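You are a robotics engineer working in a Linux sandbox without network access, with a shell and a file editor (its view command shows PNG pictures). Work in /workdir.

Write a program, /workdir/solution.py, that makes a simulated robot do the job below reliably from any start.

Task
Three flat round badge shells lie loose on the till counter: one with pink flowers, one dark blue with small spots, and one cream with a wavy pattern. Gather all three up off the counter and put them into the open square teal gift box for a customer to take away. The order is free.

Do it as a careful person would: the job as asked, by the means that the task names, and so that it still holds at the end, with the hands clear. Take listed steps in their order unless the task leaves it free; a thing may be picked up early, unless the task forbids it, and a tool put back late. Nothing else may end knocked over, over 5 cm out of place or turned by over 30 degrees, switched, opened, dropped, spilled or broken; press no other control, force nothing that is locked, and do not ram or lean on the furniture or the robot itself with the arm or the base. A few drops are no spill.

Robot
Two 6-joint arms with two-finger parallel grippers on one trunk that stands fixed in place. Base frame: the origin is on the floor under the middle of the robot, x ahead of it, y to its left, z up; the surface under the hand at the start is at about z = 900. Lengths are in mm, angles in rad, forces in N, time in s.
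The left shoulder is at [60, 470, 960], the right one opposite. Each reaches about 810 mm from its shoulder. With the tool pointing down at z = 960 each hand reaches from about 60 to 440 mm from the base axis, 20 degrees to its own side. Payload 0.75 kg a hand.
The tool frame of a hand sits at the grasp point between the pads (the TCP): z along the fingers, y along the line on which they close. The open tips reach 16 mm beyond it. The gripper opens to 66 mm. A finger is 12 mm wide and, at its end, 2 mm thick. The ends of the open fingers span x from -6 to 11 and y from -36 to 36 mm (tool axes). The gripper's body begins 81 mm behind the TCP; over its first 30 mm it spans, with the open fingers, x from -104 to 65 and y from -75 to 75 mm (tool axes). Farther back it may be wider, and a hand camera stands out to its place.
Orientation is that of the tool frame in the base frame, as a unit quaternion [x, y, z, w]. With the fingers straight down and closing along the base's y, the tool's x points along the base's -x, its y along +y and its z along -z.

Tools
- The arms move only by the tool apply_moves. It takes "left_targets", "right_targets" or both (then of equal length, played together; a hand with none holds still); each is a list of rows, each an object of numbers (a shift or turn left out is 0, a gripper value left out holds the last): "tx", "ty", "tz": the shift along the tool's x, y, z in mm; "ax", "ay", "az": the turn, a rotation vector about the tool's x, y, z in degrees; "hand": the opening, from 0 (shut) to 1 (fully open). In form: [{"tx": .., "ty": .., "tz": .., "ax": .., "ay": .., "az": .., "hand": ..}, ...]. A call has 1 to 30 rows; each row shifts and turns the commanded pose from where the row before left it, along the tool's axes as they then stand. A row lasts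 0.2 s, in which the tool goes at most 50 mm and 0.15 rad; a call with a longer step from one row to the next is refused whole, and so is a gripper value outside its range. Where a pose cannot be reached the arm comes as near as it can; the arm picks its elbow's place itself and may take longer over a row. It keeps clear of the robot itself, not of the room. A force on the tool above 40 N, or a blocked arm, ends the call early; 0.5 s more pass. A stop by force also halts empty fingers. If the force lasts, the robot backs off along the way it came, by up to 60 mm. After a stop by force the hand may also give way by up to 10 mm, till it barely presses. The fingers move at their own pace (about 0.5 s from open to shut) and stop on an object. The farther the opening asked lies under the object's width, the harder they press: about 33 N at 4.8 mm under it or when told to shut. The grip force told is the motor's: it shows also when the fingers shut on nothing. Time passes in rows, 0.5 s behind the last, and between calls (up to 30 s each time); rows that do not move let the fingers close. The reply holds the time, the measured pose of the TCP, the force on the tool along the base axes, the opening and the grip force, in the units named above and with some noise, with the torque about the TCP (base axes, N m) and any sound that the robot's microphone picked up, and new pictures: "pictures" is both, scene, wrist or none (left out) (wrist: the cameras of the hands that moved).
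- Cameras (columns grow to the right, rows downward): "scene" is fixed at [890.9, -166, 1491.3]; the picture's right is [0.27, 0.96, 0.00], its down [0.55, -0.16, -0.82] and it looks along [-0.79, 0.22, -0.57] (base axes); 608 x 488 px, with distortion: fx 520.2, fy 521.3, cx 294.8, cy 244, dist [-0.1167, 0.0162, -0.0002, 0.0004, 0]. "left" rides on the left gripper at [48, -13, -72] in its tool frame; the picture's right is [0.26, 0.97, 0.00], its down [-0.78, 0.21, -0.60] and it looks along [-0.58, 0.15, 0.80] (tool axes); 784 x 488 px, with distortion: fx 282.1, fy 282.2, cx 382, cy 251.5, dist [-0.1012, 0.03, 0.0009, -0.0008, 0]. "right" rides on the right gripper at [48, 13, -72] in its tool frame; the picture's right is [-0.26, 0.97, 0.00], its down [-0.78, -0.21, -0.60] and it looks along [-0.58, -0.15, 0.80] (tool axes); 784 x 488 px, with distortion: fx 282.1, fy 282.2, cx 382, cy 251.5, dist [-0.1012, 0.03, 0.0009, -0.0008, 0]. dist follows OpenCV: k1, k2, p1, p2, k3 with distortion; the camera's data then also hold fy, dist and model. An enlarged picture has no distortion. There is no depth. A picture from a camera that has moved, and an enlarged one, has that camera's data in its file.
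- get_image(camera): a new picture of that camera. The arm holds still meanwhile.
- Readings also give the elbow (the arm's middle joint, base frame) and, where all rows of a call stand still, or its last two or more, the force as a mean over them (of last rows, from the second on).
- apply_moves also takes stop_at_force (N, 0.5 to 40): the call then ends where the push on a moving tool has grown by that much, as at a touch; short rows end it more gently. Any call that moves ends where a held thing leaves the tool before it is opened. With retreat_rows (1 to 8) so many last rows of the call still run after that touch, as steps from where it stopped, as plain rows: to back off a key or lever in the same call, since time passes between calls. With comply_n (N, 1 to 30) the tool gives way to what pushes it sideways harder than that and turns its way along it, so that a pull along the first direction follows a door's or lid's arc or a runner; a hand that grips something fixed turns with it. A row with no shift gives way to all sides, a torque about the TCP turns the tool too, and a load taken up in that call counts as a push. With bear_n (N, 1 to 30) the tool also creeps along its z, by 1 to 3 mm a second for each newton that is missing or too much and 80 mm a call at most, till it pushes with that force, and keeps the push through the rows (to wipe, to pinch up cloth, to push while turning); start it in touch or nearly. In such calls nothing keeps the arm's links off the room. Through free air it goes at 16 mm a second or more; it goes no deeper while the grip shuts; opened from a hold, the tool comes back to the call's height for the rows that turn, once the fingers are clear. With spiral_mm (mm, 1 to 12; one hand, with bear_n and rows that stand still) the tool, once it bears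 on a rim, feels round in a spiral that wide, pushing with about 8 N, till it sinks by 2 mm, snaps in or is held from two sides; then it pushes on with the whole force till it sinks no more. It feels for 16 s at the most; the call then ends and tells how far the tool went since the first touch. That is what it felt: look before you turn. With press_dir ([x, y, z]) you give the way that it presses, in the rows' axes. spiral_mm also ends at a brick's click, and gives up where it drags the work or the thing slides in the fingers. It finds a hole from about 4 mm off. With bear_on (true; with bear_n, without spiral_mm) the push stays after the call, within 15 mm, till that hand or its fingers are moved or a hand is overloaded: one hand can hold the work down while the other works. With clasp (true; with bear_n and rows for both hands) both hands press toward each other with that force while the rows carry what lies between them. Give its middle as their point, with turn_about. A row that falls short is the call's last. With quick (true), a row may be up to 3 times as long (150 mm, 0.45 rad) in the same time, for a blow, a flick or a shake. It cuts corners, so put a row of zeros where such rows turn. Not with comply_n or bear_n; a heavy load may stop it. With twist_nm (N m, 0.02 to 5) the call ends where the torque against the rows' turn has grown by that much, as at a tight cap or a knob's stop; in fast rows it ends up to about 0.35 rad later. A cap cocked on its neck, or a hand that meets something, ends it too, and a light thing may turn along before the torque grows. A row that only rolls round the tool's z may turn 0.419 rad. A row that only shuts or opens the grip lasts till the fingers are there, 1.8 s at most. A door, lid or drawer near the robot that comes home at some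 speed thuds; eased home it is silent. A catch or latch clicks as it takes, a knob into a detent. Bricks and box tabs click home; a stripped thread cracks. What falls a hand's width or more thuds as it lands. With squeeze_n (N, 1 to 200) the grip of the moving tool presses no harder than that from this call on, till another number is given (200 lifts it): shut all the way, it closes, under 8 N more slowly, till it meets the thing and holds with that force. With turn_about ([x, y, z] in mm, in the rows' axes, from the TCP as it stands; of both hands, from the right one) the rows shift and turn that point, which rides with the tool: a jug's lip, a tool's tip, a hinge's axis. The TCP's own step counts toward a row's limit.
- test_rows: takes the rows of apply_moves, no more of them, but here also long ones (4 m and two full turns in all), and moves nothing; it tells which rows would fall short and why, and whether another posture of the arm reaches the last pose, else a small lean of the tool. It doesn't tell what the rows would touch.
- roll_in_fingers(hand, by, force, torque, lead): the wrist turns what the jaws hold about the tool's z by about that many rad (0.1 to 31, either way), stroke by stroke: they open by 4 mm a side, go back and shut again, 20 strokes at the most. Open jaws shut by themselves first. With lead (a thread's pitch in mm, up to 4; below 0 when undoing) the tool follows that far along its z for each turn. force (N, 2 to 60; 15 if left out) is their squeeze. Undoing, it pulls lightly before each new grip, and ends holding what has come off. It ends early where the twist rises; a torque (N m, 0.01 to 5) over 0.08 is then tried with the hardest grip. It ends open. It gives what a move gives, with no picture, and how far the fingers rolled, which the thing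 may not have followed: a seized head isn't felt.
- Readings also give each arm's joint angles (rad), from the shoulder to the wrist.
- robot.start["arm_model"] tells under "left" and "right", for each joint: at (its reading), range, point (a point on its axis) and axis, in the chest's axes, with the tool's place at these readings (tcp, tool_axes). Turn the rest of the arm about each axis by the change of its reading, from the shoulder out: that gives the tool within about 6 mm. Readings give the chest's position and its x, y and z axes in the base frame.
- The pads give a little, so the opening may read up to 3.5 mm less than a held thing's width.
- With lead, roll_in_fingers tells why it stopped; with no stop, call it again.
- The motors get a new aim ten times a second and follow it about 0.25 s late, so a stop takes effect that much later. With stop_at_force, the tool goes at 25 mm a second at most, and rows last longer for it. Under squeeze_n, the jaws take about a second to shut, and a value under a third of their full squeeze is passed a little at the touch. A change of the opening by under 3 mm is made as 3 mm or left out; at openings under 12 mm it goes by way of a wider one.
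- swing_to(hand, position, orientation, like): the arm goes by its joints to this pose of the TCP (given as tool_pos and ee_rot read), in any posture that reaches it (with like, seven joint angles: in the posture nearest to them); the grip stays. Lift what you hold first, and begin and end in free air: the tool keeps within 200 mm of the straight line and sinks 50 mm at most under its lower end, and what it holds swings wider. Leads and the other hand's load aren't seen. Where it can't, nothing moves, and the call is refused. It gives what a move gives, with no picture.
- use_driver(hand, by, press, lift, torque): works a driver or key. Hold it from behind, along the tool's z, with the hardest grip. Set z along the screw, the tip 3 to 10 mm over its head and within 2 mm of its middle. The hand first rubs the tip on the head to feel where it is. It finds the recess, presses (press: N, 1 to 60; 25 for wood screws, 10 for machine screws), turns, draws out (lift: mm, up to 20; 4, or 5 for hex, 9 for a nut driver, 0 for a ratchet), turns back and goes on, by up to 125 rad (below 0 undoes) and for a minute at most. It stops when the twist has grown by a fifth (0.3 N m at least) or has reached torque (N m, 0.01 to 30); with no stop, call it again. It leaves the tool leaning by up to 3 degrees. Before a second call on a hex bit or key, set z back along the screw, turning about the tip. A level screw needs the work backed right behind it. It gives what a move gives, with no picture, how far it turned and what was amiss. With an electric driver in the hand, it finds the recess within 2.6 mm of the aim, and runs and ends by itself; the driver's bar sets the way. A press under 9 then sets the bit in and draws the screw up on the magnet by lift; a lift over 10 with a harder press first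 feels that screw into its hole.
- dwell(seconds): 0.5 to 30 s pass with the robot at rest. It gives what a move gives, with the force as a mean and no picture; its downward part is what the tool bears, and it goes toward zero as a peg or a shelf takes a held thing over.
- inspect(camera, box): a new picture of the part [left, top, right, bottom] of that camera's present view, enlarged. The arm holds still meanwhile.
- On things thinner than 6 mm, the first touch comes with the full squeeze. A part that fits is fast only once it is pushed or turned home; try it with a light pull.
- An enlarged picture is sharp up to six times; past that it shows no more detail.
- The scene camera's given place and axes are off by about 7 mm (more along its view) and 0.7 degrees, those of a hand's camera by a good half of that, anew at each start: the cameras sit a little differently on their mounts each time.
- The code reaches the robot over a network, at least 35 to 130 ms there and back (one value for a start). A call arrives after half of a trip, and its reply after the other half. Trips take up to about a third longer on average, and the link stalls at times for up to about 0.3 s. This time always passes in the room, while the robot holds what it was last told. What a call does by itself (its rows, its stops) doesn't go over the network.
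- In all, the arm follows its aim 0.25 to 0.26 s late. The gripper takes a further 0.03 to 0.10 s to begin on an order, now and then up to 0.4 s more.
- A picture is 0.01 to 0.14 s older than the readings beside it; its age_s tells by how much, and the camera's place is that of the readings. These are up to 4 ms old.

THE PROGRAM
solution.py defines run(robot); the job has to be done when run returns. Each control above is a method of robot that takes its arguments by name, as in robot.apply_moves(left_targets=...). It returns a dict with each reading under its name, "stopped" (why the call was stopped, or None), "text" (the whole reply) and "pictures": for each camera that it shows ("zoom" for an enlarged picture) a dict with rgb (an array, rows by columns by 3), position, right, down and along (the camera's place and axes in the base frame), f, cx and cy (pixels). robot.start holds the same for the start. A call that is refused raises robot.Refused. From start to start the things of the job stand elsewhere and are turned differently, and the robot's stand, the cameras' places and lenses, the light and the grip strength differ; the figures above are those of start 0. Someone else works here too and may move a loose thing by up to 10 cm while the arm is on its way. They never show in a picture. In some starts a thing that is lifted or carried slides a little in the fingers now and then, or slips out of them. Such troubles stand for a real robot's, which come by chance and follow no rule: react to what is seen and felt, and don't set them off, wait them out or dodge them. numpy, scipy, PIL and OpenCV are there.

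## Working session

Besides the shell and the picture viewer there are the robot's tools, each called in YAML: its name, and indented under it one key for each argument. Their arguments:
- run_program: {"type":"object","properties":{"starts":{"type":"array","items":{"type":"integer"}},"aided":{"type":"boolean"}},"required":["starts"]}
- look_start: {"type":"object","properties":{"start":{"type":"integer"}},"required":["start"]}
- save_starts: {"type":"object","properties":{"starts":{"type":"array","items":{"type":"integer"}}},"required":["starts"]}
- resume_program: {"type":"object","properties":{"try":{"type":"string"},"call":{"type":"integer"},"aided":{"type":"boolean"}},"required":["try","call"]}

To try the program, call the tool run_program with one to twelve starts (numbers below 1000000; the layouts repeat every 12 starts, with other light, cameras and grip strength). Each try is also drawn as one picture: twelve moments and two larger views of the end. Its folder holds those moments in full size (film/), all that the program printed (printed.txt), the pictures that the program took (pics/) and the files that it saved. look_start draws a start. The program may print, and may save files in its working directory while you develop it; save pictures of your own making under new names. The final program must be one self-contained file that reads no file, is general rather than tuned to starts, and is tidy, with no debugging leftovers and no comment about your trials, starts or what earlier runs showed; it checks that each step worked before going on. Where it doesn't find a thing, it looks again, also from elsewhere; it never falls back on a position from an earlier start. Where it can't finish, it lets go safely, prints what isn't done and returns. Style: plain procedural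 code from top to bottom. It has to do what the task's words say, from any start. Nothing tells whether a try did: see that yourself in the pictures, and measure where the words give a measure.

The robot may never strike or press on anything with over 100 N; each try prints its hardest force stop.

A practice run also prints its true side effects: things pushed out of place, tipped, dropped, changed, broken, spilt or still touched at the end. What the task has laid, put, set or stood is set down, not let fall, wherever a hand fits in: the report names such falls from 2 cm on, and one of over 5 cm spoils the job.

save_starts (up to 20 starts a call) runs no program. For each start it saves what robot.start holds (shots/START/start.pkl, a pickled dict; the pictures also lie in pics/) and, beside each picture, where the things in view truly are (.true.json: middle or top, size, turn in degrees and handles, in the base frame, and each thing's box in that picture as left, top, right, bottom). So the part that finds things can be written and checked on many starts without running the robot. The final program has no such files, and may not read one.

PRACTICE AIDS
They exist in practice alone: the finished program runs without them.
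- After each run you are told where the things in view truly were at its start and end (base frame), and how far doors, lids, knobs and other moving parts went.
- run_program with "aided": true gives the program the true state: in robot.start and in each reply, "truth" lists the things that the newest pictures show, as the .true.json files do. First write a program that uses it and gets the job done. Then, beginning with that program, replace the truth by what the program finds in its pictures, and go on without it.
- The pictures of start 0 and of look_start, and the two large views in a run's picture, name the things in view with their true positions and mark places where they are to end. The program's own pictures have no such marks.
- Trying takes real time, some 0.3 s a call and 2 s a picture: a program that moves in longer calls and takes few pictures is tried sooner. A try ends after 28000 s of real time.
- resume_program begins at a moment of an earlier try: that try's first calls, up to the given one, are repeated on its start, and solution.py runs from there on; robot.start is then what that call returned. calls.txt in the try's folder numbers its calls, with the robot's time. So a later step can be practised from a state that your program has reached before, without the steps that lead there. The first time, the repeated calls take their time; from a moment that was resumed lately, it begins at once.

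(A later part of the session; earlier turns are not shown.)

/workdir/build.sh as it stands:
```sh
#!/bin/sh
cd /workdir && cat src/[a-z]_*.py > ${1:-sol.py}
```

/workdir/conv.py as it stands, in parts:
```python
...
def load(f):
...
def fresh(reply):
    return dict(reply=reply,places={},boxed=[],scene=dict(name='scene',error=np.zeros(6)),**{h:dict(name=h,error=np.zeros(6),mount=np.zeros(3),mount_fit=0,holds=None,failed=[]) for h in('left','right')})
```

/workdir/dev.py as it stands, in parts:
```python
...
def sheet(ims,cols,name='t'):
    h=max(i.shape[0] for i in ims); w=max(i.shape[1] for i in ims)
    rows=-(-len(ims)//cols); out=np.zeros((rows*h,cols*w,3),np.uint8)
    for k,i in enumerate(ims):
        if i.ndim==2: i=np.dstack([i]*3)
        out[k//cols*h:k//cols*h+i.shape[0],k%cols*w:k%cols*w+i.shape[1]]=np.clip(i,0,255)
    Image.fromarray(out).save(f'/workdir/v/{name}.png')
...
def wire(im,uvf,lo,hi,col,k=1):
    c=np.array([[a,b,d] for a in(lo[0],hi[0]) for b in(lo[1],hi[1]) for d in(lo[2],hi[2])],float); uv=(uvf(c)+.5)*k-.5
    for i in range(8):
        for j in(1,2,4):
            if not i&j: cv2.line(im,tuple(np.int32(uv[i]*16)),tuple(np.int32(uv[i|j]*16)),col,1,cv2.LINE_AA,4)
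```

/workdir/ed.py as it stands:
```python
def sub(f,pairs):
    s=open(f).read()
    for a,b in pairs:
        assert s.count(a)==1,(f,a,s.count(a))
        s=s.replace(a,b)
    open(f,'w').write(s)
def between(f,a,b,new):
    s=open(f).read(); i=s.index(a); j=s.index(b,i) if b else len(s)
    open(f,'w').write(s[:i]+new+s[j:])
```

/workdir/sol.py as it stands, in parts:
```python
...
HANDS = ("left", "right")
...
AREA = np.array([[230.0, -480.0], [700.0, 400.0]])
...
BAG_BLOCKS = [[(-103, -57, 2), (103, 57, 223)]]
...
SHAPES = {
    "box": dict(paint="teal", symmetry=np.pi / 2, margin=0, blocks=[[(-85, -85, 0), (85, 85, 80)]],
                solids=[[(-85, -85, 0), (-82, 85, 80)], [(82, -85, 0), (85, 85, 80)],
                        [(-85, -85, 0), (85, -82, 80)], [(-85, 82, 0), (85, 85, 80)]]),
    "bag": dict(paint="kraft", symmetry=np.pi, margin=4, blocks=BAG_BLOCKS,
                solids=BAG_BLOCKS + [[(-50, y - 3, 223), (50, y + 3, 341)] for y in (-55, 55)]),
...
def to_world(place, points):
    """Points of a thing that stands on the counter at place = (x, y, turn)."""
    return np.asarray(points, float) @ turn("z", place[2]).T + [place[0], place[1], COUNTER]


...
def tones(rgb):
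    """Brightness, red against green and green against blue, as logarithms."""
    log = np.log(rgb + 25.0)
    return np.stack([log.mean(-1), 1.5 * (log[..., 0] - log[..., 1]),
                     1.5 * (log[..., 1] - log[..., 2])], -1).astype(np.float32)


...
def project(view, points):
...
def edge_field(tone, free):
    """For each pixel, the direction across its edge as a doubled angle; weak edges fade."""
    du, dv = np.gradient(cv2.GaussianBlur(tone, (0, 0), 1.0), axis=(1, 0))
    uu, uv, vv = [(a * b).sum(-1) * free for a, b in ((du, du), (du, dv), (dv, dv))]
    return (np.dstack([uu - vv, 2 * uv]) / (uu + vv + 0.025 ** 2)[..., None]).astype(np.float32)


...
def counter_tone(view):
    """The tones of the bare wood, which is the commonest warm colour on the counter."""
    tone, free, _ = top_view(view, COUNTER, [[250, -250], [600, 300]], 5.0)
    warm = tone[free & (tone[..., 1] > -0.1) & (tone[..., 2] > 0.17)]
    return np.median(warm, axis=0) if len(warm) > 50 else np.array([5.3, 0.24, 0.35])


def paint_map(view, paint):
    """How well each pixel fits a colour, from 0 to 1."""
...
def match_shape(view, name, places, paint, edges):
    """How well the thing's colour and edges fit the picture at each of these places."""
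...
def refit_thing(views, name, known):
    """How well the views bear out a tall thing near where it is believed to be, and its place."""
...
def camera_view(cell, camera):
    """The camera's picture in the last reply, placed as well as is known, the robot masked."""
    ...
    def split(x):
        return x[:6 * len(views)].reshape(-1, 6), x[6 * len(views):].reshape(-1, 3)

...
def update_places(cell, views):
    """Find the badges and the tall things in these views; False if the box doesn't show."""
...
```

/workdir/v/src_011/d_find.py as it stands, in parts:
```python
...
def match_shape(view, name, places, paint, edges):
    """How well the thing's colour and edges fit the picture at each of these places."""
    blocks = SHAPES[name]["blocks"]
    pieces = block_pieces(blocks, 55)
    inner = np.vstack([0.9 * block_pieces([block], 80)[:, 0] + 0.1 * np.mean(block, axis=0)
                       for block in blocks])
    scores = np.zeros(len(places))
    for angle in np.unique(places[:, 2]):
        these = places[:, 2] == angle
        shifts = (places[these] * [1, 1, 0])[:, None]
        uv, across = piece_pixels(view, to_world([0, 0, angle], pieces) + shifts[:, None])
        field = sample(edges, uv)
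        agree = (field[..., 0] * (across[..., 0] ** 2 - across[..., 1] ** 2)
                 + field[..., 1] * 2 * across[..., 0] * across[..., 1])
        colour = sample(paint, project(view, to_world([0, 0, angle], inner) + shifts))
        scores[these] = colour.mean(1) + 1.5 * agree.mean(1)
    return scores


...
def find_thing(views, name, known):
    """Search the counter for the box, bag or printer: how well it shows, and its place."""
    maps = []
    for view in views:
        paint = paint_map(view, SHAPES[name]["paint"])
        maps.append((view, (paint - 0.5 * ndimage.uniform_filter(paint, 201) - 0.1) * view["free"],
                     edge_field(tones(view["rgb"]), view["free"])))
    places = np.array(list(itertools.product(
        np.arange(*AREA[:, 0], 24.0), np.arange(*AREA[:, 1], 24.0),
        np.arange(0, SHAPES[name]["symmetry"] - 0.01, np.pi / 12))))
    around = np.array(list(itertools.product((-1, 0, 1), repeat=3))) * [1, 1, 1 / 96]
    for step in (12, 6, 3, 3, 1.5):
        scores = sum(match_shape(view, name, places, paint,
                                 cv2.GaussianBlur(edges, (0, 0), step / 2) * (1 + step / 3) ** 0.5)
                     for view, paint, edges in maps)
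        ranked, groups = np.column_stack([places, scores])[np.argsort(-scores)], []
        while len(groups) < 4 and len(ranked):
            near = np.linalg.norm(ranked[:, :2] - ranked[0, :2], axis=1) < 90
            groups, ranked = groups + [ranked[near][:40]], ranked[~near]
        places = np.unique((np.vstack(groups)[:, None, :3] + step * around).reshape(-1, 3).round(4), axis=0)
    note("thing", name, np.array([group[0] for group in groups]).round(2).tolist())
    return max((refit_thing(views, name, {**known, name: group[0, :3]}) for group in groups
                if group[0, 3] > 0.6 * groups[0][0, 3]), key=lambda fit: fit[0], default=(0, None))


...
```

View /workdir/runs/011_start18/film.png

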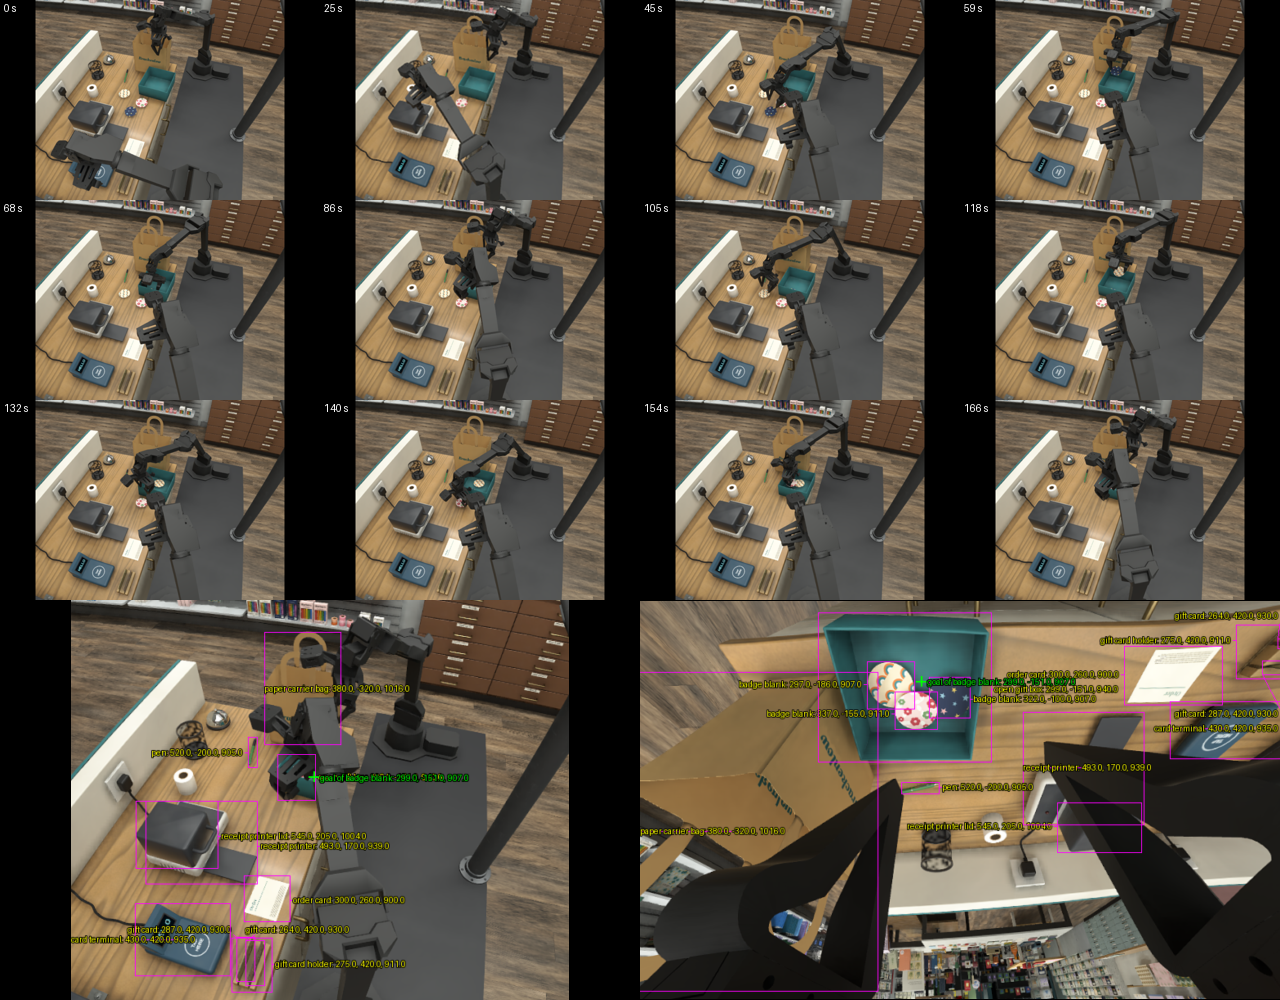

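```bash
cd /workdir && grep -vE '^(disc |kept|grip|   box|   hand|route)' runs/011_start18/notes.txt | cut -c1-235 | sed -n '1,78p'
```

```text
  at left [ 150.  320. 1180.  -52.    6.] off [ 2.1 -0.9  3.4  0.3  0.9] lag [11.  0.  8. -4.  5.  8.] [1 0 1 0 1 1] F [-2.  5. -9.] t 3.6
  at right [ 150. -320. 1180.   52.    6.] off [-3.2 -4.9  1.5  0.3  0.9] lag [-0. 15.  5. -5. -7.  2.] [0 1 0 0 0 1] F [ 6.  7. 10.] t 7.3
  at left [ 255.  140. 1185.  -17.   13.] off [-0.1  0.5  1.   0.2  0.3] lag [ 2. -4. 22. -0. -9.  2.] [1 0 1 0 0 1] F [ -6.  14. -15.] t 10.2
  at right [ 245. -110. 1185.   15.   14.] off [-1.2 -0.   0.3 -0.3 -0.2] lag [-2. -2. 21.  8. -6.  3.] [0 0 1 1 0 0] F [ -6. -19. -20.] t 13.4
thing printer [[554.0, 159.0, 6.27, 3.57], [449.0, 150.0, 3.4, 1.83], [419.0, 249.0, 3.15, 1.54], [296.0, 240.0, 3.08, 1.49]]
refit printer [554.98 159.02   6.27] 0.7 220 [0.56 0.51 0.31]
thing box [[302.0, -162.0, -0.09, 3.58], [314.0, 6.0, 1.47, 1.29], [422.0, -171.0, 1.53, 1.25], [302.0, -252.0, 0.04, 1.22]]
refit box [ 299.86 -162.77   -0.07] 0.68 290 [0.01 0.48 0.55]
align right [-1.  -3.8  2.3  0.5  0.4  0.3] [0.93 0.94 0.95] | box 0.90 [  6 179 212] [ 0.2 -1.6  0.3]; prin 0.89 [127 112  70] [-2.1  1.5  0.6]; flow 0.99 [64 90 90] [-2.   0.5  0.4]; dark 0.94 [90 90 90] [-2.1 -0.1 -0.2]; crea 0.98 [
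thing bag [[284.0, 318.0, 1.54, 1.06], [284.0, 204.0, 1.56, 1.03], [293.0, 99.0, 1.73, 0.8], [290.0, 408.0, 1.5, 0.75]]
refit bag [283.52 319.61   1.55] 0.38 72 [0.64 0.49 0.25]
refit bag [283.47 200.26   1.57] 0.43 77 [0.52 0.43 0.36]
refit bag [291.83  95.96   1.71] 0.33 60 [0.45 0.4  0.47]
refit bag [284.74 401.31   1.54] 0.4 63 [0.51 0.46 0.18]
SURVEY True 49 {'printer': [552.67, 159.35, 6.28], 'box': [299.86, -165.55, -0.07], 'cream': [474.82, -63.27, 905.05], 'dark blue': [391.52, 49.29, 904.81], 'flowered': [353.56, -26.11, 905.41]} []
  at left [ 410.  215. 1165.  -20.   16.] off [ 0.9 -1.8  1.8  0.1  0.5] lag [-4.  1. 14.  2.  5. -8.] [0 0 1 1 1 0] F [-11.   8. -11.] t 24.9
  at right [ 290.  -90. 1170.   37.   20.] off [-0.  -0.  -0.   0.2 -0. ] lag [ 3. 39. -4. -1.  9.  1.] [1 1 0 0 1 1] F [10. 22. 16.] t 26.5
refit printer [552.88 158.91   6.28] 0.39 121 [0.42 0.39 0.54]
thing printer [[551.0, 171.0, 6.27, 2.79], [437.0, 162.0, 3.37, 1.75], [437.0, 273.0, 2.94, 1.64], [587.0, 288.0, 1.51, 1.56]]
refit printer [552.68 172.62   6.28] 0.41 130 [0.46 0.39 0.53]
refit printer [436.78 159.97   3.37] 0.28 66 [0.29 0.33 0.42]
refit box [ 301.87 -164.44   -0.06] 0.75 272 [0.65 0.12 0.26]
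align right [10.1 20.8  6.9 -3.7  2.6 -2.4] [0.9  0.93 0.94] | box 0.93 [238  52  97] [3.3 0.4 0.9]; prin 0.88 [ 98  90 116] [-2.3 -4.7  1.2]; flow 0.98 [68 39 76] [2.4 4.  0.5]; dark 0.94 [ 0 67 90] [ -5.2 -10.    0.1]; crea 0.96 [ 0 
thing bag [[413.0, -354.0, 0.3, 1.14], [380.0, -270.0, 0.43, 1.02], [386.0, -177.0, 2.05, 0.88], [470.0, -228.0, 1.5, 0.88]]
refit bag [ 410.77 -352.01    0.29] 0.67 53 [0.26 0.12 0.2 ]
refit bag [ 379.04 -266.62    0.42] 0.5 64 [0.49 0.24 0.22]
refit bag [ 386.1  -177.36    2.05] 0.32 50 [0.51 0.26 0.35]
refit bag [ 468.82 -227.71    1.5 ] 0.23 24 [0.32 0.26 0.19]
SURVEY True 49 {'printer': [550.46, 169.12, 6.3], 'box': [305.32, -162.8, -0.04], 'flowered': [355.85, -21.95, 905.51], 'cream': [477.51, -56.08, 905.15], 'dark blue': [391.75, 54.6, 905.1], 'bag': [410.77, -352.01, 0.29]} []
JOB dark blue right [392.46  55.73 902.11  57.7   25.  ] True
  at left [ 150.  320. 1180.  -52.    6.] off [-2.3  6.2  3.   0.3  0.9] lag [ 1. 16. -1.  0. -1.  0.] [1 1 0 0 0 1] F [ 5. -6.  8.] t 39.0
  at right [ 366.   14. 1007.   58.   25.] off [ 1.2  1.8 -1.2 -0.2  0. ] lag [ 4.  9. 10. -3. 11.  8.] [1 0 1 0 1 1] F [-12. -20.  -6.] t 42.0
discs [391.75  54.6  905.1 ] [[5.2, -3.3, 0.0]]
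align right [ 1.4  2.2 -2.2 -0.1 -0.3 -0.1] [0.89 0.9 ] | box 0.73 [91  6] [-0.   1.4  0.4]; prin 0.82 [127  89] [0.9 0.9 0.5]; flow 0.98 [39 42] [1.  1.1 0.3]; dark 0.93 [90 90] [ 1.2  0.6 -0.1]; crea 0.93 [90 90] [ 0.8  1.2 -0. ];
  at right [381.  37. 952.  58.  25.] off [ 2.7  2.8  4.3 -0.3  1.1] lag [ 3. -1. 13. -4. -1.  9.] [1 0 1 0 1 1] F [-3. -2.  4.] t 45.1
discs [392.98  55.24 904.99] [[1.2, -0.8, 0.0]]
align right [ 0.4  1.  -0.6 -0.1 -0.3  0.1] [0.88 0.87] | box 0.95 [74  0] [ 3.1 -1.6 -2.2]; prin 0.77 [127  70] [ 0.8 -0.1  0.2]; flow 0.92 [ 8 31] [0.4 0.3 0. ]; dark 0.90 [80 90] [0.3 0.4 0. ]; crea 0.96 [36 69] [ 1.   0.8 -0.1];
MISS 50 [4.35 0.82 3.7 ] roll -0.19 room 49.36
  at right [388.  47. 928.  58.  25.] off [ 0.2 -2.2 -3.7  0.3 -0.7] lag [-1.  3. 16.  0.  7. -2.] [1 0 1 0 1 1] F [-13. -21.  -2.] t 47.3
discs [393.31  55.66 905.02] [[0.5, -0.3, 0.0]]
align right [-0.4  0.8 -0.2 -0.  -0.1 -0.4] [0.87 0.88] | box 0.95 [70  0] [0.8 0.8 0. ]; prin 0.78 [127  71] [ 1.1  0.4 -0. ]; flow 1.00 [ 0 36] [-1.   0.6  0. ]; dark 0.89 [67 90] [-0.4  0.5  0. ]; crea 0.96 [ 0 55] [-1.1 -0.2  0. ];
MISS 26 [-1.51 -0.69 -3.9 ] roll -0.06 room 48.95
  at right [390.  52. 915.  58.  25.] off [ 1.3  0.8  1.9 -0.1  0.5] lag [ 0. -0. 17. -2. -2.  2.] [1 0 1 0 1 1] F [-5. -8.  3.] t 49.3
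discs [392.88  56.14 905.05] [[0.5, -0.1, 0.0]]
align right [-0.3  0.7  0.1  0.  -0.1 -0.4] [0.86 0.92] | box 0.95 [67  0] [ 0.7  0.3 -0. ]; prin 0.81 [127  67] [ 0.9  0.2 -0. ]; flow 1.00 [ 0 29] [-0.7  1.  -0. ]; dark 0.90 [59 90] [-0.2  0.7  0.1]; crea 1.00 [ 0 45] [-0.9  0.2  0.
MISS 13 [ 1.21 -0.14  1.99] roll -0.11 room 49.02
  at right [393.  58. 899.  58.  25.] off [-1.2 -1.1  2.   0.3  0. ] lag [ 1. -9. 26. -2. -2. -3.] [1 0 1 0 1 1] F [-15. -23.   3.] t 51.2
discs [392.64  56.86 905.16] [[0.3, 0.3, 0.0]]
align right [ 0.5  0.7 -0.1  0.1 -0.1 -0.3] [0.88 0.9 ] | box 0.95 [67  0] [0.3 0.5 0. ]; prin 0.82 [127  52] [ 0.5  0.1 -0.1]; flow 1.00 [ 0 30] [-0.   0.6 -0.1]; dark 0.91 [40 72] [0.3 0.3 0.2]; crea 0.94 [ 0 35] [-0.2  0.1  0.1];
MISS -3 [-1.53  0.54 -1.1 ] roll -0.19 room 49.18
GRIP 55.8
  at right [ 367.   16. 1005.   58.   25.] off [-0.9 -0.8 -6.4 -0.  -0.8] lag [ 0. 46.  1. -1. -6.  2.] [1 1 0 0 0 1] F [14. 22.  3.] t 55.6
SPOT True [ 312.87 -125.02  907.33   85.74   15.  ]
  at right [ 310. -158. 1032.   86.   15.] off [-3.8 -2.2 -4.1 -0.1 -0.7] lag [ 1. -3. 12. -4. -0.  8.] [0 0 0 0 1 1] F [4. 4. 7.] t 59.0
align right [-5.6  0.9  5.8 -1.7 -1.4 -1.8] [0.91 0.7 ] | box 0.76 [139  68] [-3.4  2.3  1.9]; prin 0.79 [127  73] [-1.   0.4 -0.3]; flow 0.98 [52  0] [ 3.1 -0.8  0. ]; crea 0.99 [90 30] [2.1 1.7 0.1];
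LOWER [-37.81   5.26 126.72] 55.8 room 63.48
  at right [ 307. -147.  999.   88.   15.] off [-2.7 -2.3 -1.5  0.3 -0.5] lag [ 1. -3.  3. -4.  5. -1.] [1 0 0 0 1 1] F [2. 3. 7.] t 61.2
align right [-1.4 -2.  -2.   0.1 -0.6 -0.3] [0.91 0.69] | box 0.72 [123  58] [0.  3.5 0.6]; prin 0.80 [127  59] [-0.4  1.  -0.1]; flow 0.98 [51  0] [0.3 1.4 0. ]; crea 0.99 [90 26] [ 0.8  0.5 -0.2];
LOWER [-32.6    3.59  88.52] 55.8 room 45.42
  at right [ 307. -135.  967.   88.   15.] off [-0.6 -0.6  0.  -0.3 -0.1] lag [-2. -5.  5. -6.  3.  6.] [0 0 0 0 1 1] F [2. 1. 6.] t 63.3
align right [-1.   1.2 -1.3 -0.4 -0.1 -0.3] [0.91 0.6 ] | box 0.74 [109  52] [ 0.3  0.2 -0. ]; prin 0.75 [127  60] [ 0.2  0.5 -0.1]; flow 0.96 [53  0] [0.3 0.7 0. ]; crea 0.99 [90  9] [ 0.5  1.  -0. ];
LOWER [-15.8    1.84  58.71] 55.8 room 34.13
  at right [ 308. -126.  932.   88.   15.] off [ 0.8  1.3 -0.2 -0.2 -0.3] lag [  0.   3.  -7. -10.  11.  13.] [0 0 0 0 1 1] F [2. 2. 7.] t 65.7
align right [ -1.1 -17.    1.9  -0.    0.6  -0.2] [0.93 0.56] | box 0.69 [101  38] [ 0.6 -1.5 -0.2]; prin 0.84 [127  26] [0.3 1.  0. ]; flow 0.98 [53  0] [0.  1.2 0. ]; crea 1.00 [90  0] [-0.2  1.4  0. ];
LOWER [-20.9    0.65  26.68] 55.8 room 20.83
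  at right [ 309. -120.  905.   88.   15.] off [ 2.3  1.9  6.  -0.4  0.7] lag [-3. -5.  7. -5. 13. -1.] [0 0 1 0 1 0] F [ -9. -13.   5.] t 67.8
align right [ 3.3  0.6 -3.1 -1.   1.1  1.3] [0.93 0.67] | box 0.72 [99 30] [ 0.2  2.6 -0.6]; prin 0.86 [127   3] [ 0. -1. -0.]; flow 0.98 [53  0] [ 0.1 -1.2  0. ]; crea 1.00 [90  0] [ 0.1 -1.2  0. ];
LOWER [-0.08 -4.76  0.89] 55.8 room 14.29
  at right [ 308. -147. 1005.   88.   15.] off [-1.  -1.4  1.9 -0.1 -0.1] lag [ 2. 34. 17.  1.  0. -2.] [1 1 1 1 0 0] F [  0.   0. -10.] t 73.0
discs [ 314.14 -118.17  908.  ] [[0.8, -2.4, 0.0]]
LAID [ 314.14 -118.17  908.  ] [ 314.95 -120.57  908.  ]
JOB cream right [481.35 -50.43 901.71   7.43  20.  ] True
  at right [ 443.  -55. 1007.    7.   20.] off [-0.5 -2.8 -1.1 -0.4 -0.4] lag [-2. -1. 23.  3.  0. -1.] [0 0 1 1 0 0] F [-17. -21.  -8.] t 78.6
discs [480.51 -50.54 905.21] [[-7.5, -26.7, 0.0]]
NO DISC
  at right [ 245. -110. 1185.   15.   14.] off [-0.5 -1.2  3.  -0.2 -0.3] lag [-5. 38.  6.  1.  1. -3.] [0 1 1 0 0 0] F [ 2.  1. -7.] t 82.4
  at left [ 255.  140. 1185.  -17.   13.] off [-0.8 -0.6  2.1 -0.2 -0.1] lag [ 3.  5.  5. -5.  4.  9.] [1 0 1 0 0 1] F [ -5.  14. -14.] t 85.2
refit printer [551.54 174.57   6.32] 0.73 224 [0.56 0.46 0.32]
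```

```bash
cd /workdir && cat > t30.py <<'EOF'
from dev import *
import sol,conv,sys
from sol import *
sol.note=lambda *a:0
run,ks=sys.argv[1],sys.argv[2:]
ims=[]
for k in ks:
    c=conv.load(f'runs/{run}/kept{int(k):02d}.pkl')
    views=[camera_view(c,x) for x in ('scene',)+HANDS]; update_places(c,views)
    row=[];row2=[]
    for v in views:
        im=v['rgb'].astype(np.uint8).copy()
        if 'bag' in c['places']: wire(im,lambda p:project(v,to_world(c['places']['bag'],p)),*BAG_BLOCKS[0],(255,0,0))
        im[v['free']<.5]//=2
        row.append(cv2.resize(im,None,fx=.7,fy=.7,interpolation=cv2.INTER_AREA)); row2.append(cv2.resize(255*paint_map(v,'kraft'),None,fx=.7,fy=.7,interpolation=cv2.INTER_AREA))
        print(v['name'],counter_tone(v))
    ims+=row+row2
sheet(ims,3)
EOF
python t30.py 011_start18 1
```

```text
scene [5.2  0.24 0.43]
left [4.97 0.28 0.47]
right [5.12 0.31 0.47]
```

View /workdir/v/t.png

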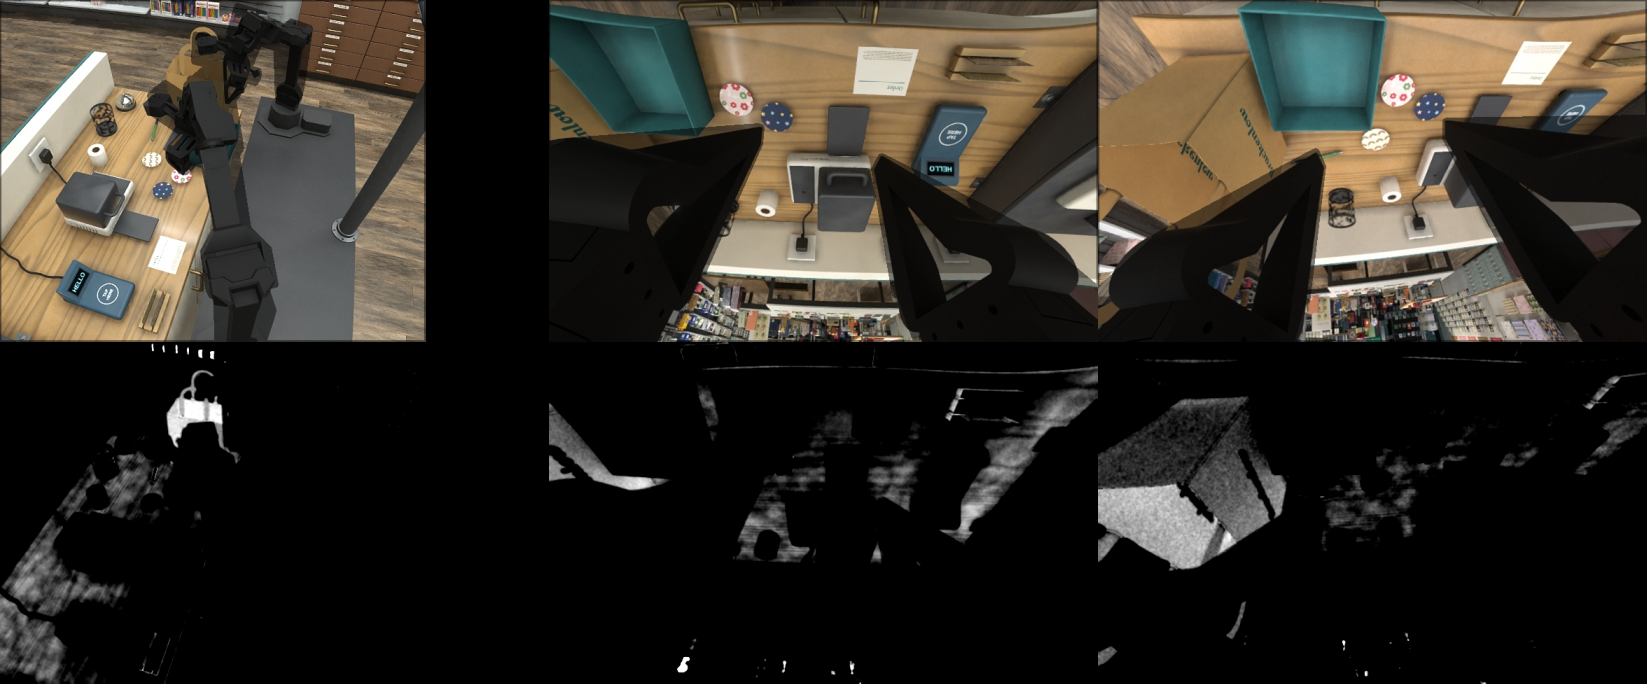

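```bash
cd /workdir && cat > t31.py <<'EOF'
# aligned survey views of all logged surveys with the true bag -> v/bagsets.pkl
import os; os.environ['OMP_NUM_THREADS']=os.environ['OPENBLAS_NUM_THREADS']='1'
from dev import *
import sol,conv,glob,re
from sol import *
from multiprocessing import Pool
sol.note=lambda *a:0
cv2.setNumThreads(1)
def surveys(run):
    k=None
    for l in open(run+'/notes.txt'):
        if l.startswith('kept'): k=int(l.split()[1])
        if l.startswith('SURVEY'): yield k
def one(a):
    run,k=a; n=int(run.split('start')[1])%12
    c=conv.fresh(conv.load(f'{run}/kept{k:02d}.pkl')['reply'])
    views=[camera_view(c,x) for x in ('scene',)+HANDS]; ok=update_places(c,views)
    sh={3:(50,-50),10:(50,50),11:(0,-50)}.get(n,(0,0)); pl=c['places']
    true=np.array([380+sh[0],-320+sh[1],0.])
    true[:2]+=pl['printer'][:2]-[550+sh[0],170+sh[1]] if 'printer' in pl else 0
    for v in views: v['rgb']=v['rgb'].astype(np.uint8); v['free']=v['free'].astype(np.uint8)
    return dict(run=run,k=k,views=views,places=pl,true=true,ok=ok,scene=c['scene']['error'])
if __name__=='__main__':
    jobs=[(r,k) for r in sorted(glob.glob('runs/009_*')+glob.glob('runs/011_*')) for k in list(surveys(r))[:3]]
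    R=Pool(2).map(one,jobs,1); pickle.dump(R,open('v/bagsets.pkl','wb'))
    for r in R: print(r['run'][5:],r['k'],r['ok'],(r['places']['bag']-r['true']).round(1) if 'bag' in r['places'] else None)
EOF
time python t31.py
```

```text
009_start24 1 True [ 1.4 -3.6 -0. ]
009_start24 25 True [-10.    0.2   3.1]
009_start24 31 True [-7.9 -0.6  3.1]
009_start25 1 True [ 2.2 -5.1  0. ]
009_start25 7 True [ 3.1 -5.9  0. ]
009_start25 13 True [ 3.2 -5.6  0. ]
009_start26 1 True [-5.5  0.3  3.1]
009_start26 16 True [-6.   1.4  3.1]
009_start26 44 True [-6.3  0.2 -0. ]
009_start27 1 True [ 4.  -2.9 -0. ]
009_start27 35 True [-4.1 -3.2  3.1]
009_start28 1 True [ 4.2 -3.6  0. ]
009_start28 4 True [ 5.8 -3.5  0. ]
009_start28 49 True [-11.2  -0.1   3.1]
009_start29 1 True [ 0.1 -0.4 -0. ]
009_start29 27 True [-4.7  0.1 -0. ]
009_start29 61 True [-14.1   4.3   3.1]
009_start30 1 True [ 1.8 -2.7 -0. ]
009_start30 4 True [ 0.6 -1.3 -0. ]
009_start30 19 True [-7.6  0.  -0. ]
009_start31 1 True [ 2.9 -3.4  0. ]
009_start31 50 True [-0.1 -4.  -0. ]
009_start32 1 True [-3.5  0.5  3.1]
009_start32 16 True [-7.2  1.6  3.1]
009_start32 39 True [-13.5   2.8  -0. ]
009_start33 1 True [ 0.2 -2.  -0. ]
009_start33 37 True [-2.4 -2.3 -0. ]
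009_start33 83 False None
009_start34 1 True [-0.7 -2.7 -0. ]
009_start34 5 True [-3.2 -2.8 -0. ]
009_start34 35 True [ 5.  -4.1  0. ]
009_start35 1 True [16.2 12.3 -0.1]
009_start35 5 True [16.8 12.4 -0.1]
009_start35 39 True [267.9 344.2  -0.1]
011_start18 1 True None
011_start18 2 True [  7.9 -17.8   0.3]
011_start18 15 True None
011_start25 1 True [ 2.5 -4.9  0. ]
011_start25 46 True [ 1.3 -7.2  0. ]
011_start34 1 True [-0.8 -2.7 -0. ]
011_start34 4 True [ 0.6 -3.1 -0. ]
011_start34 39 True [ 1.3 -2.7 -0. ]
real	2m29.810s
user	4m50.106s
sys	0m5.676s
```

```bash
cd /workdir && cat > t32.py <<'EOF'
from dev import *
import sol
from sol import *
sol.note=lambda *a:0
R=pickle.load(open('v/bagsets.pkl','rb'))
ims=[]
for r in R:
    if (r['run'][5:],r['k']) not in [('011_start18',1),('011_start18',2),('009_start35',1),('009_start30',1)]: continue
    views=[dict(v,rgb=v['rgb'].astype(np.float32),free=v['free'].astype(np.float32)) for v in r['views']]
    known={k:v for k,v in r['places'].items() if k!='bag'}
    fit,pl=refit_thing(views,'bag',{**known,'bag':r['true']})
    print(r['run'],r['k'],'fit at true %.2f'%fit,pl-r['true'])
    for v in views[0],views[2]:
        im=v['rgb'].astype(np.uint8).copy(); wire(im,lambda p:project(v,to_world(pl,p)),*BAG_BLOCKS[0],(255,0,0))
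        if 'bag' in r['places']: wire(im,lambda p:project(v,to_world(r['places']['bag'],p)),*BAG_BLOCKS[0],(0,255,255))
        if v['name']=='scene':
            u=np.int32(project(v,to_world(pl,[0,0,110]))); im=im[max(0,u[1]-110):u[1]+110,max(0,u[0]-110):u[0]+110]; im=cv2.resize(im,(400,400))
        else: im=im[:400,:400]
        ims.append(im)
sheet(ims,4)
EOF
python t32.py
```

```text
runs/009_start30 1 fit at true 0.89 [ 1.77 -2.73 -0.  ]
runs/009_start35 1 fit at true 0.23 [-4.36  5.79 -0.01]
runs/011_start18 1 fit at true 0.90 [-2.31  0.15 -0.01]
runs/011_start18 2 fit at true 0.82 [-10.02   0.48  -0.02]
```

View /workdir/v/t.png

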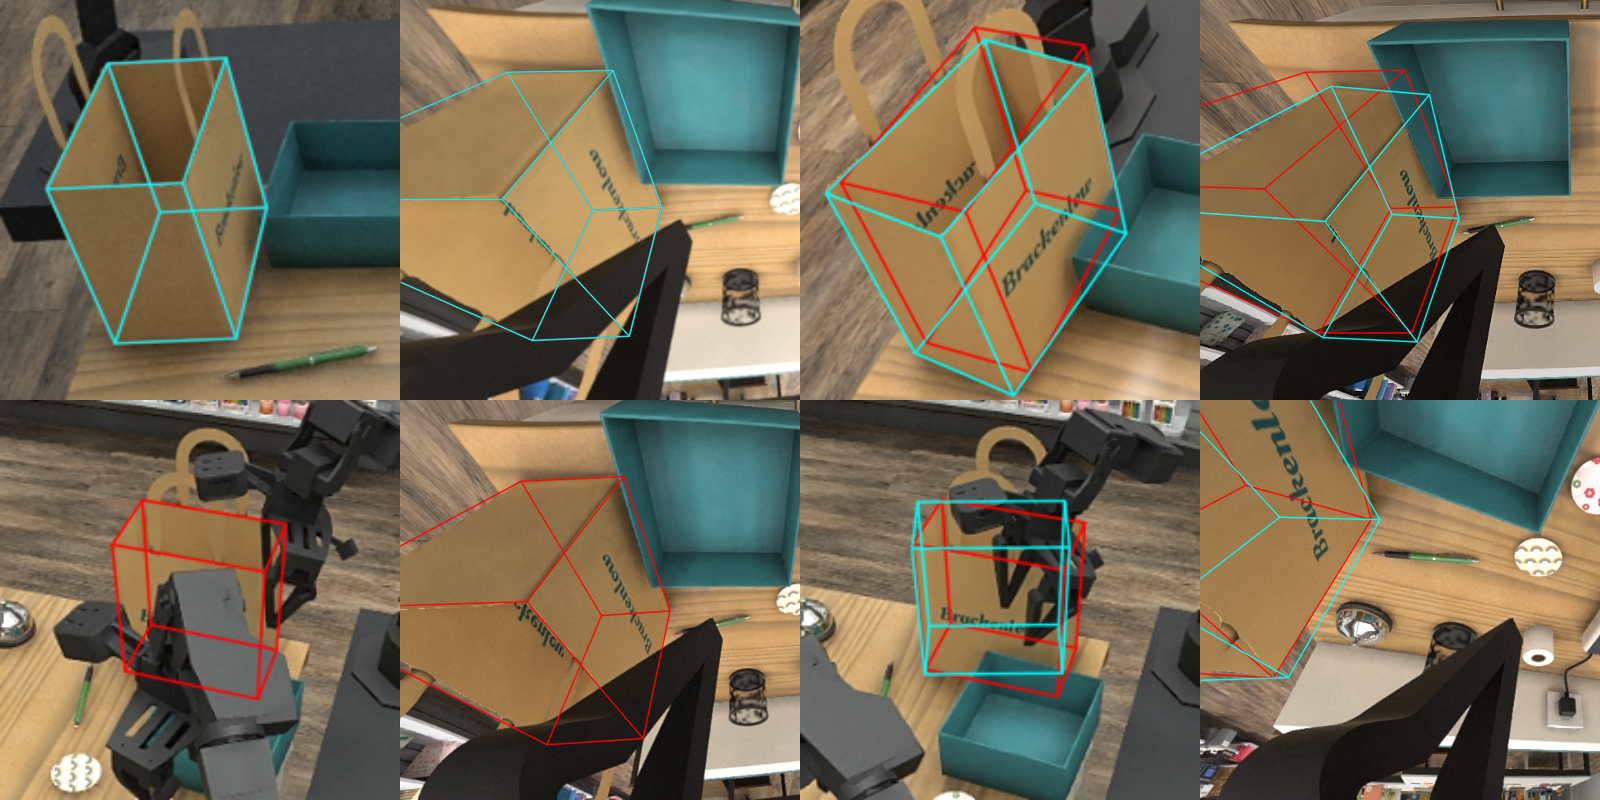

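```bash
cd /workdir && cat > t33.py <<'EOF'
import os; os.environ['OMP_NUM_THREADS']=os.environ['OPENBLAS_NUM_THREADS']='1'
from dev import *
import sol,sys
from sol import *
from multiprocessing import Pool
sol.note=lambda *a:0
cv2.setNumThreads(1)
R=pickle.load(open('v/bagsets.pkl','rb'))
R=[r for r in R if r['k']<3 or r['run'].endswith('18')]
def parts(view,name,places,paint,edges):
    z=np.zeros_like(paint); 
    return match_shape(view,name,places,paint,edges*0), match_shape(view,name,places,z,edges)/1.5
def one(r):
    views=[dict(v,rgb=v['rgb'].astype(np.float32),free=v['free'].astype(np.float32)) for v in r['views']]
    known={k:v for k,v in r['places'].items() if k!='bag'}
    true=r['places']['bag'] if r['run'].endswith('35') else refit_thing(views,'bag',{**known,'bag':r['true']})[1]
    out=[]
    for name in ('bag','printer','box'):
        t=true if name=='bag' else r['places'][name]
        places=np.array(list(itertools.product(np.arange(*AREA[:,0],24.0),np.arange(*AREA[:,1],24.0),np.arange(0,SHAPES[name]["symmetry"]-0.01,np.pi/12))))
        S=[]
        for v in views:
            paint=paint_map(v,SHAPES[name]['paint']); paint=(paint-0.5*ndimage.uniform_filter(paint,201)-0.1)*v['free']
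            e=cv2.GaussianBlur(edge_field(tones(v['rgb']),v['free']),(0,0),6)*5**.5
            S.append(parts(v,name,places,paint,e))
        S=np.array(S); sym=SHAPES[name]['symmetry']
        near=(np.linalg.norm(places[:,:2]-t[:2],axis=1)<22)&(abs((places[:,2]-t[2]+sym/2)%sym-sym/2)<.2); far=np.linalg.norm(places[:,:2]-t[:2],axis=1)>90
        for use in ([0,1,2],[1,2]):
            c,e=S[use].sum(0); s=name[:3]+str(len(use))
            for w in (1,2,4): sc=w*c+1.5*e; s+=' %.1f/%.1f'%(sc[near].max(),sc[far].max())
            out.append(s)
    return r['run'][5:]+' %d '%r['k']+' | '.join(out)
if __name__=='__main__':
    for l in Pool(2).map(one,R,1): print(l)
EOF
time python t33.py
```

```text
009_start24 1 bag3 1.5/0.9 2.2/1.5 3.7/2.7 | bag2 0.5/0.5 0.7/0.5 1.1/0.9 | pri3 2.6/1.3 3.6/2.0 5.7/3.8 | pri2 1.8/1.0 2.4/1.4 3.7/2.8 | box3 5.4/1.9 7.3/3.0 11.1/5.2 | box2 3.5/1.3 4.7/1.8 6.9/2.8
009_start25 1 bag3 1.2/1.0 1.8/1.4 2.9/2.4 | bag2 0.5/0.6 0.6/0.6 0.7/1.0 | pri3 2.3/1.4 3.2/2.0 5.0/3.5 | pri2 1.4/0.9 1.9/1.4 2.8/2.6 | box3 5.2/1.8 7.0/2.9 10.6/5.0 | box2 3.2/1.1 4.3/1.6 6.4/2.6
009_start26 1 bag3 1.7/1.1 2.5/1.8 4.1/3.0 | bag2 0.5/0.5 0.7/0.6 1.1/1.0 | pri3 2.0/1.5 2.8/2.0 4.7/3.8 | pri2 1.4/1.0 2.0/1.4 3.2/2.5 | box3 4.0/1.5 5.5/2.1 8.5/3.6 | box2 2.9/1.3 3.9/1.8 5.8/2.9
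009_start27 1 bag3 1.1/0.9 1.5/1.0 2.4/1.8 | bag2 0.5/0.6 0.7/0.6 1.0/0.8 | pri3 2.0/1.3 3.0/2.1 4.9/3.9 | pri2 1.8/1.1 2.6/1.7 4.2/3.0 | box3 4.4/1.5 6.0/2.3 9.3/3.8 | box2 2.4/0.7 3.3/1.1 5.0/1.8
009_start28 1 bag3 1.8/1.2 2.6/2.0 4.3/3.5 | bag2 0.5/0.5 0.8/0.9 1.4/1.6 | pri3 2.6/1.2 3.6/1.9 5.6/3.6 | pri2 1.6/0.9 2.2/1.5 3.3/2.8 | box3 4.4/1.8 6.1/2.7 9.7/4.6 | box2 2.8/1.2 3.9/1.9 6.2/3.1
009_start29 1 bag3 1.8/1.3 2.5/1.9 4.0/3.1 | bag2 0.5/0.6 0.7/0.8 1.2/1.3 | pri3 1.9/1.7 2.6/1.8 4.2/3.3 | pri2 1.1/1.2 1.5/1.5 2.3/2.6 | box3 4.8/1.6 6.3/2.5 9.5/4.3 | box2 2.8/1.0 3.9/1.5 5.9/2.5
009_start30 1 bag3 1.6/1.1 2.3/1.7 3.9/2.9 | bag2 0.4/0.5 0.5/0.7 0.8/1.1 | pri3 2.6/1.4 3.7/2.2 5.9/4.0 | pri2 1.4/1.0 2.0/1.6 3.3/2.9 | box3 5.3/2.0 7.2/3.0 11.0/4.9 | box2 3.3/1.2 4.4/1.6 6.6/2.8
009_start31 1 bag3 1.4/1.0 2.1/1.7 3.7/3.0 | bag2 0.5/0.6 0.6/0.5 0.9/0.9 | pri3 2.1/1.2 3.0/1.7 4.7/3.2 | pri2 1.6/1.0 2.2/1.4 3.3/2.6 | box3 4.7/1.4 6.4/2.4 9.8/4.3 | box2 3.2/1.0 4.3/1.5 6.4/2.8
009_start32 1 bag3 1.0/0.8 1.5/1.1 2.4/1.9 | bag2 0.4/0.5 0.5/0.6 0.7/1.0 | pri3 2.4/1.3 3.3/2.2 5.4/4.0 | pri2 1.6/1.0 2.1/1.5 3.4/2.7 | box3 5.4/1.6 7.3/2.6 11.2/4.7 | box2 3.3/1.3 4.5/1.9 6.8/3.0
009_start33 1 bag3 1.8/0.9 2.7/1.7 4.5/3.2 | bag2 0.5/0.5 0.8/0.7 1.4/1.3 | pri3 2.1/1.4 2.9/2.1 4.6/3.5 | pri2 1.4/1.1 1.8/1.4 2.9/2.6 | box3 4.4/1.4 6.2/2.2 9.6/4.0 | box2 2.7/1.1 3.8/1.6 6.0/2.9
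009_start34 1 bag3 1.7/1.2 2.5/1.7 4.0/2.6 | bag2 0.4/0.6 0.6/0.5 0.8/0.7 | pri3 1.9/1.4 2.6/2.1 4.1/3.9 | pri2 1.1/0.9 1.5/1.2 2.3/2.2 | box3 3.7/1.6 5.1/2.7 8.0/4.9 | box2 2.3/0.8 3.2/1.3 5.2/2.4
009_start35 1 bag3 1.4/1.0 2.3/1.7 4.0/3.0 | bag2 0.5/0.7 0.8/0.6 1.3/1.1 | pri3 2.6/1.6 3.7/2.0 6.0/3.6 | pri2 1.8/1.3 2.6/1.6 4.1/2.8 | box3 4.4/1.2 6.0/2.0 9.0/3.5 | box2 2.6/1.0 3.5/1.3 5.4/2.2
011_start18 1 bag3 0.5/0.8 0.7/0.7 1.1/1.2 | bag2 0.3/0.6 0.4/0.5 0.6/0.8 | pri3 2.8/1.6 4.0/2.6 6.3/4.6 | pri2 1.4/1.1 2.0/1.6 3.3/3.0 | box3 3.7/1.4 4.9/1.8 7.4/2.8 | box2 3.7/1.5 4.9/1.8 7.4/2.9
011_start18 2 bag3 0.6/0.6 0.9/0.9 1.6/1.7 | bag2 0.3/0.5 0.4/0.6 0.7/0.9 | pri3 3.1/1.7 4.6/2.6 7.5/4.8 | pri2 2.0/1.2 3.0/2.1 4.8/3.8 | box3 3.1/1.4 4.3/1.8 6.8/3.0 | box2 1.3/0.8 1.7/1.0 2.5/1.4
011_start18 15 bag3 0.4/0.7 0.5/0.6 0.7/1.2 | bag2 0.3/0.5 0.3/0.5 0.4/0.9 | pri3 2.3/1.6 3.4/2.6 5.7/4.6 | pri2 1.3/1.1 1.9/1.6 3.1/3.1 | box3 3.5/1.4 4.7/1.6 7.1/2.7 | box2 3.4/1.3 4.6/1.6 7.0/2.7
011_start25 1 bag3 1.2/1.0 1.8/1.5 2.9/2.4 | bag2 0.5/0.6 0.6/0.6 0.8/1.0 | pri3 2.3/1.4 3.2/1.9 5.1/3.5 | pri2 1.5/1.0 1.9/1.4 2.9/2.7 | box3 5.2/1.9 7.0/2.9 10.7/5.0 | box2 3.2/1.1 4.3/1.6 6.5/2.6
011_start34 1 bag3 1.7/1.2 2.5/1.7 4.0/2.6 | bag2 0.4/0.6 0.5/0.5 0.7/0.7 | pri3 1.9/1.4 2.6/2.1 4.2/3.9 | pri2 1.1/0.9 1.5/1.2 2.3/2.2 | box3 3.7/1.6 5.1/2.7 8.0/5.0 | box2 2.3/0.9 3.2/1.3 5.1/2.5
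real	0m24.970s
user	0m46.267s
sys	0m1.748s
```

```bash
cd /workdir && python - <<'EOF'
from ed import *
sub('src/d_find.py',[('scores[these] = colour.mean(1) + 1.5 * agree.mean(1)','scores[these] = colour.mean(1) + 0.8 * agree.mean(1)'),
('''        while len(groups) < 4 and len(ranked):
            near = np.linalg.norm(ranked[:, :2] - ranked[0, :2], axis=1) < 90
            groups, ranked = groups + [ranked[near][:40]], ranked[~near]
''','''        while len(groups) < 8 and len(ranked):
            near = np.linalg.norm((ranked - ranked[0])[:, :3] * [1, 1, 120], axis=1) < 50
            groups, ranked = groups + [ranked[near][:20]], ranked[~near]
'''),('if group[0, 3] > 0.6 * groups[0][0, 3]','if group[0, 3] > 0.7 * groups[0][0, 3]')])
EOF
./build.sh; cat > t34.py <<'EOF'
import os; os.environ['OMP_NUM_THREADS']=os.environ['OPENBLAS_NUM_THREADS']='1'
from dev import *
import sol,sys,time
from sol import *
from multiprocessing import Pool
sol.note=lambda *a:0
cv2.setNumThreads(1)
R=pickle.load(open('v/bagsets.pkl','rb'))
R=[r for r in R if r['k']<3 or r['run'].endswith('18')]
def one(r):
    views=[dict(v,rgb=v['rgb'].astype(np.float32),free=v['free'].astype(np.float32)) for v in r['views']]
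    known={k:v for k,v in r['places'].items() if k!='bag'}
    true=r['places']['bag'] if r['run'].endswith('35') else refit_thing(views,'bag',{**known,'bag':r['true']})[1]
    out=[]; t0=time.time()
    for name in ('bag','printer','box'):
        t=true if name=='bag' else r['places'][name]; sym=SHAPES[name]['symmetry']
        for use in ([0,1,2],[1,2]):
            fit,p=find_thing([views[i] for i in use],name,{k:v for k,v in known.items() if k!=name})
            out.append('%s%d %.2f %3.0f %2.0f'%(name[:3],len(use),fit,np.linalg.norm(p[:2]-t[:2]),abs(57.3*((p[2]-t[2]+sym/2)%sym-sym/2))) if p is not None else 'None')
    return r['run'][5:]+' %2d '%r['k']+' | '.join(out)+' %.0fs'%(time.time()-t0)
if __name__=='__main__':
    for l in Pool(2).map(one,R,1): print(l)
EOF
time python t34.py
```

```text
009_start24  1 bag3 0.91   0  0 | bag2 0.95   1  0 | pri3 0.77   0  0 | pri2 0.84   0  0 | box3 0.87   0  0 | box2 0.87   0  0 5s
009_start25  1 bag3 0.84   0  0 | bag2 0.71   0  0 | pri3 0.72   0  0 | pri2 0.79   1  0 | box3 0.90   0  0 | box2 0.85   0  0 5s
009_start26  1 bag3 0.75   0  0 | bag2 0.81   2  0 | pri3 0.86   0  0 | pri2 0.87   0  0 | box3 0.83   0  0 | box2 0.85   0  0 5s
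009_start27  1 bag3 0.89   0  0 | bag2 0.89   1  0 | pri3 0.81   0  0 | pri2 0.82   0  0 | box3 0.99   0  0 | box2 0.98   0  0 5s
009_start28  1 bag3 0.90   0  0 | bag2 0.90   1  0 | pri3 0.82   0  0 | pri2 0.87   1  0 | box3 0.90   0  0 | box2 0.87   0  0 5s
009_start29  1 bag3 0.83   0  0 | bag2 0.74   1  1 | pri3 0.75   0  0 | pri2 0.89   0  0 | box3 0.88   0  0 | box2 0.79   0  0 5s
009_start30  1 bag3 0.88   0  0 | bag2 0.40  81 84 | pri3 0.75   0  0 | pri2 0.78   2  0 | box3 0.84   0  0 | box2 0.72   0  0 5s
009_start31  1 bag3 0.97   0  0 | bag2 0.98   0  0 | pri3 0.72   0  0 | pri2 0.80   0  0 | box3 0.86   0  0 | box2 0.81   0  0 5s
009_start32  1 bag3 0.97   0  0 | bag2 0.96   0  0 | pri3 0.83   0  0 | pri2 0.86   0  0 | box3 0.98   0  0 | box2 0.98   0  0 5s
009_start33  1 bag3 0.95   0  0 | bag2 0.99   0  0 | pri3 0.80   0  0 | pri2 0.82   1  0 | box3 0.93   0  0 | box2 0.89   0  0 5s
009_start34  1 bag3 0.85   0  0 | bag2 0.85   0  0 | pri3 0.69   0  0 | pri2 0.75   1  0 | box3 0.86   0  0 | box2 0.89   0  0 5s
009_start35  1 bag3 0.88   0  0 | bag2 0.90   0  0 | pri3 0.80   0  0 | pri2 0.84   1  0 | box3 0.97   0  0 | box2 0.97   0  0 5s
011_start18  1 bag3 0.88   0  0 | bag2 0.84   0  0 | pri3 0.85   0  0 | pri2 0.88   0  0 | box3 0.93   0  0 | box2 0.93   0  0 5s
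011_start18  2 bag3 0.85   1  0 | bag2 0.80   7 62 | pri3 0.82   0  0 | pri2 0.82   0  0 | box3 0.97   0  0 | box2 0.95   0  0 5s
011_start18 15 bag3 0.48  27 60 | bag2 0.37  71 34 | pri3 0.83   0  0 | pri2 0.84   0  0 | box3 0.75   0  0 | box2 0.75   0  0 5s
011_start25  1 bag3 0.87   0  0 | bag2 0.78   1  0 | pri3 0.69   0  0 | pri2 0.81   1  0 | box3 0.86   0  0 | box2 0.78   0  0 5s
011_start34  1 bag3 0.83   0  0 | bag2 0.82   0  0 | pri3 0.70   0  0 | pri2 0.76   1  0 | box3 0.88   0  0 | box2 0.89   0  0 5s
real	0m46.430s
user	1m27.358s
sys	0m1.452s
```

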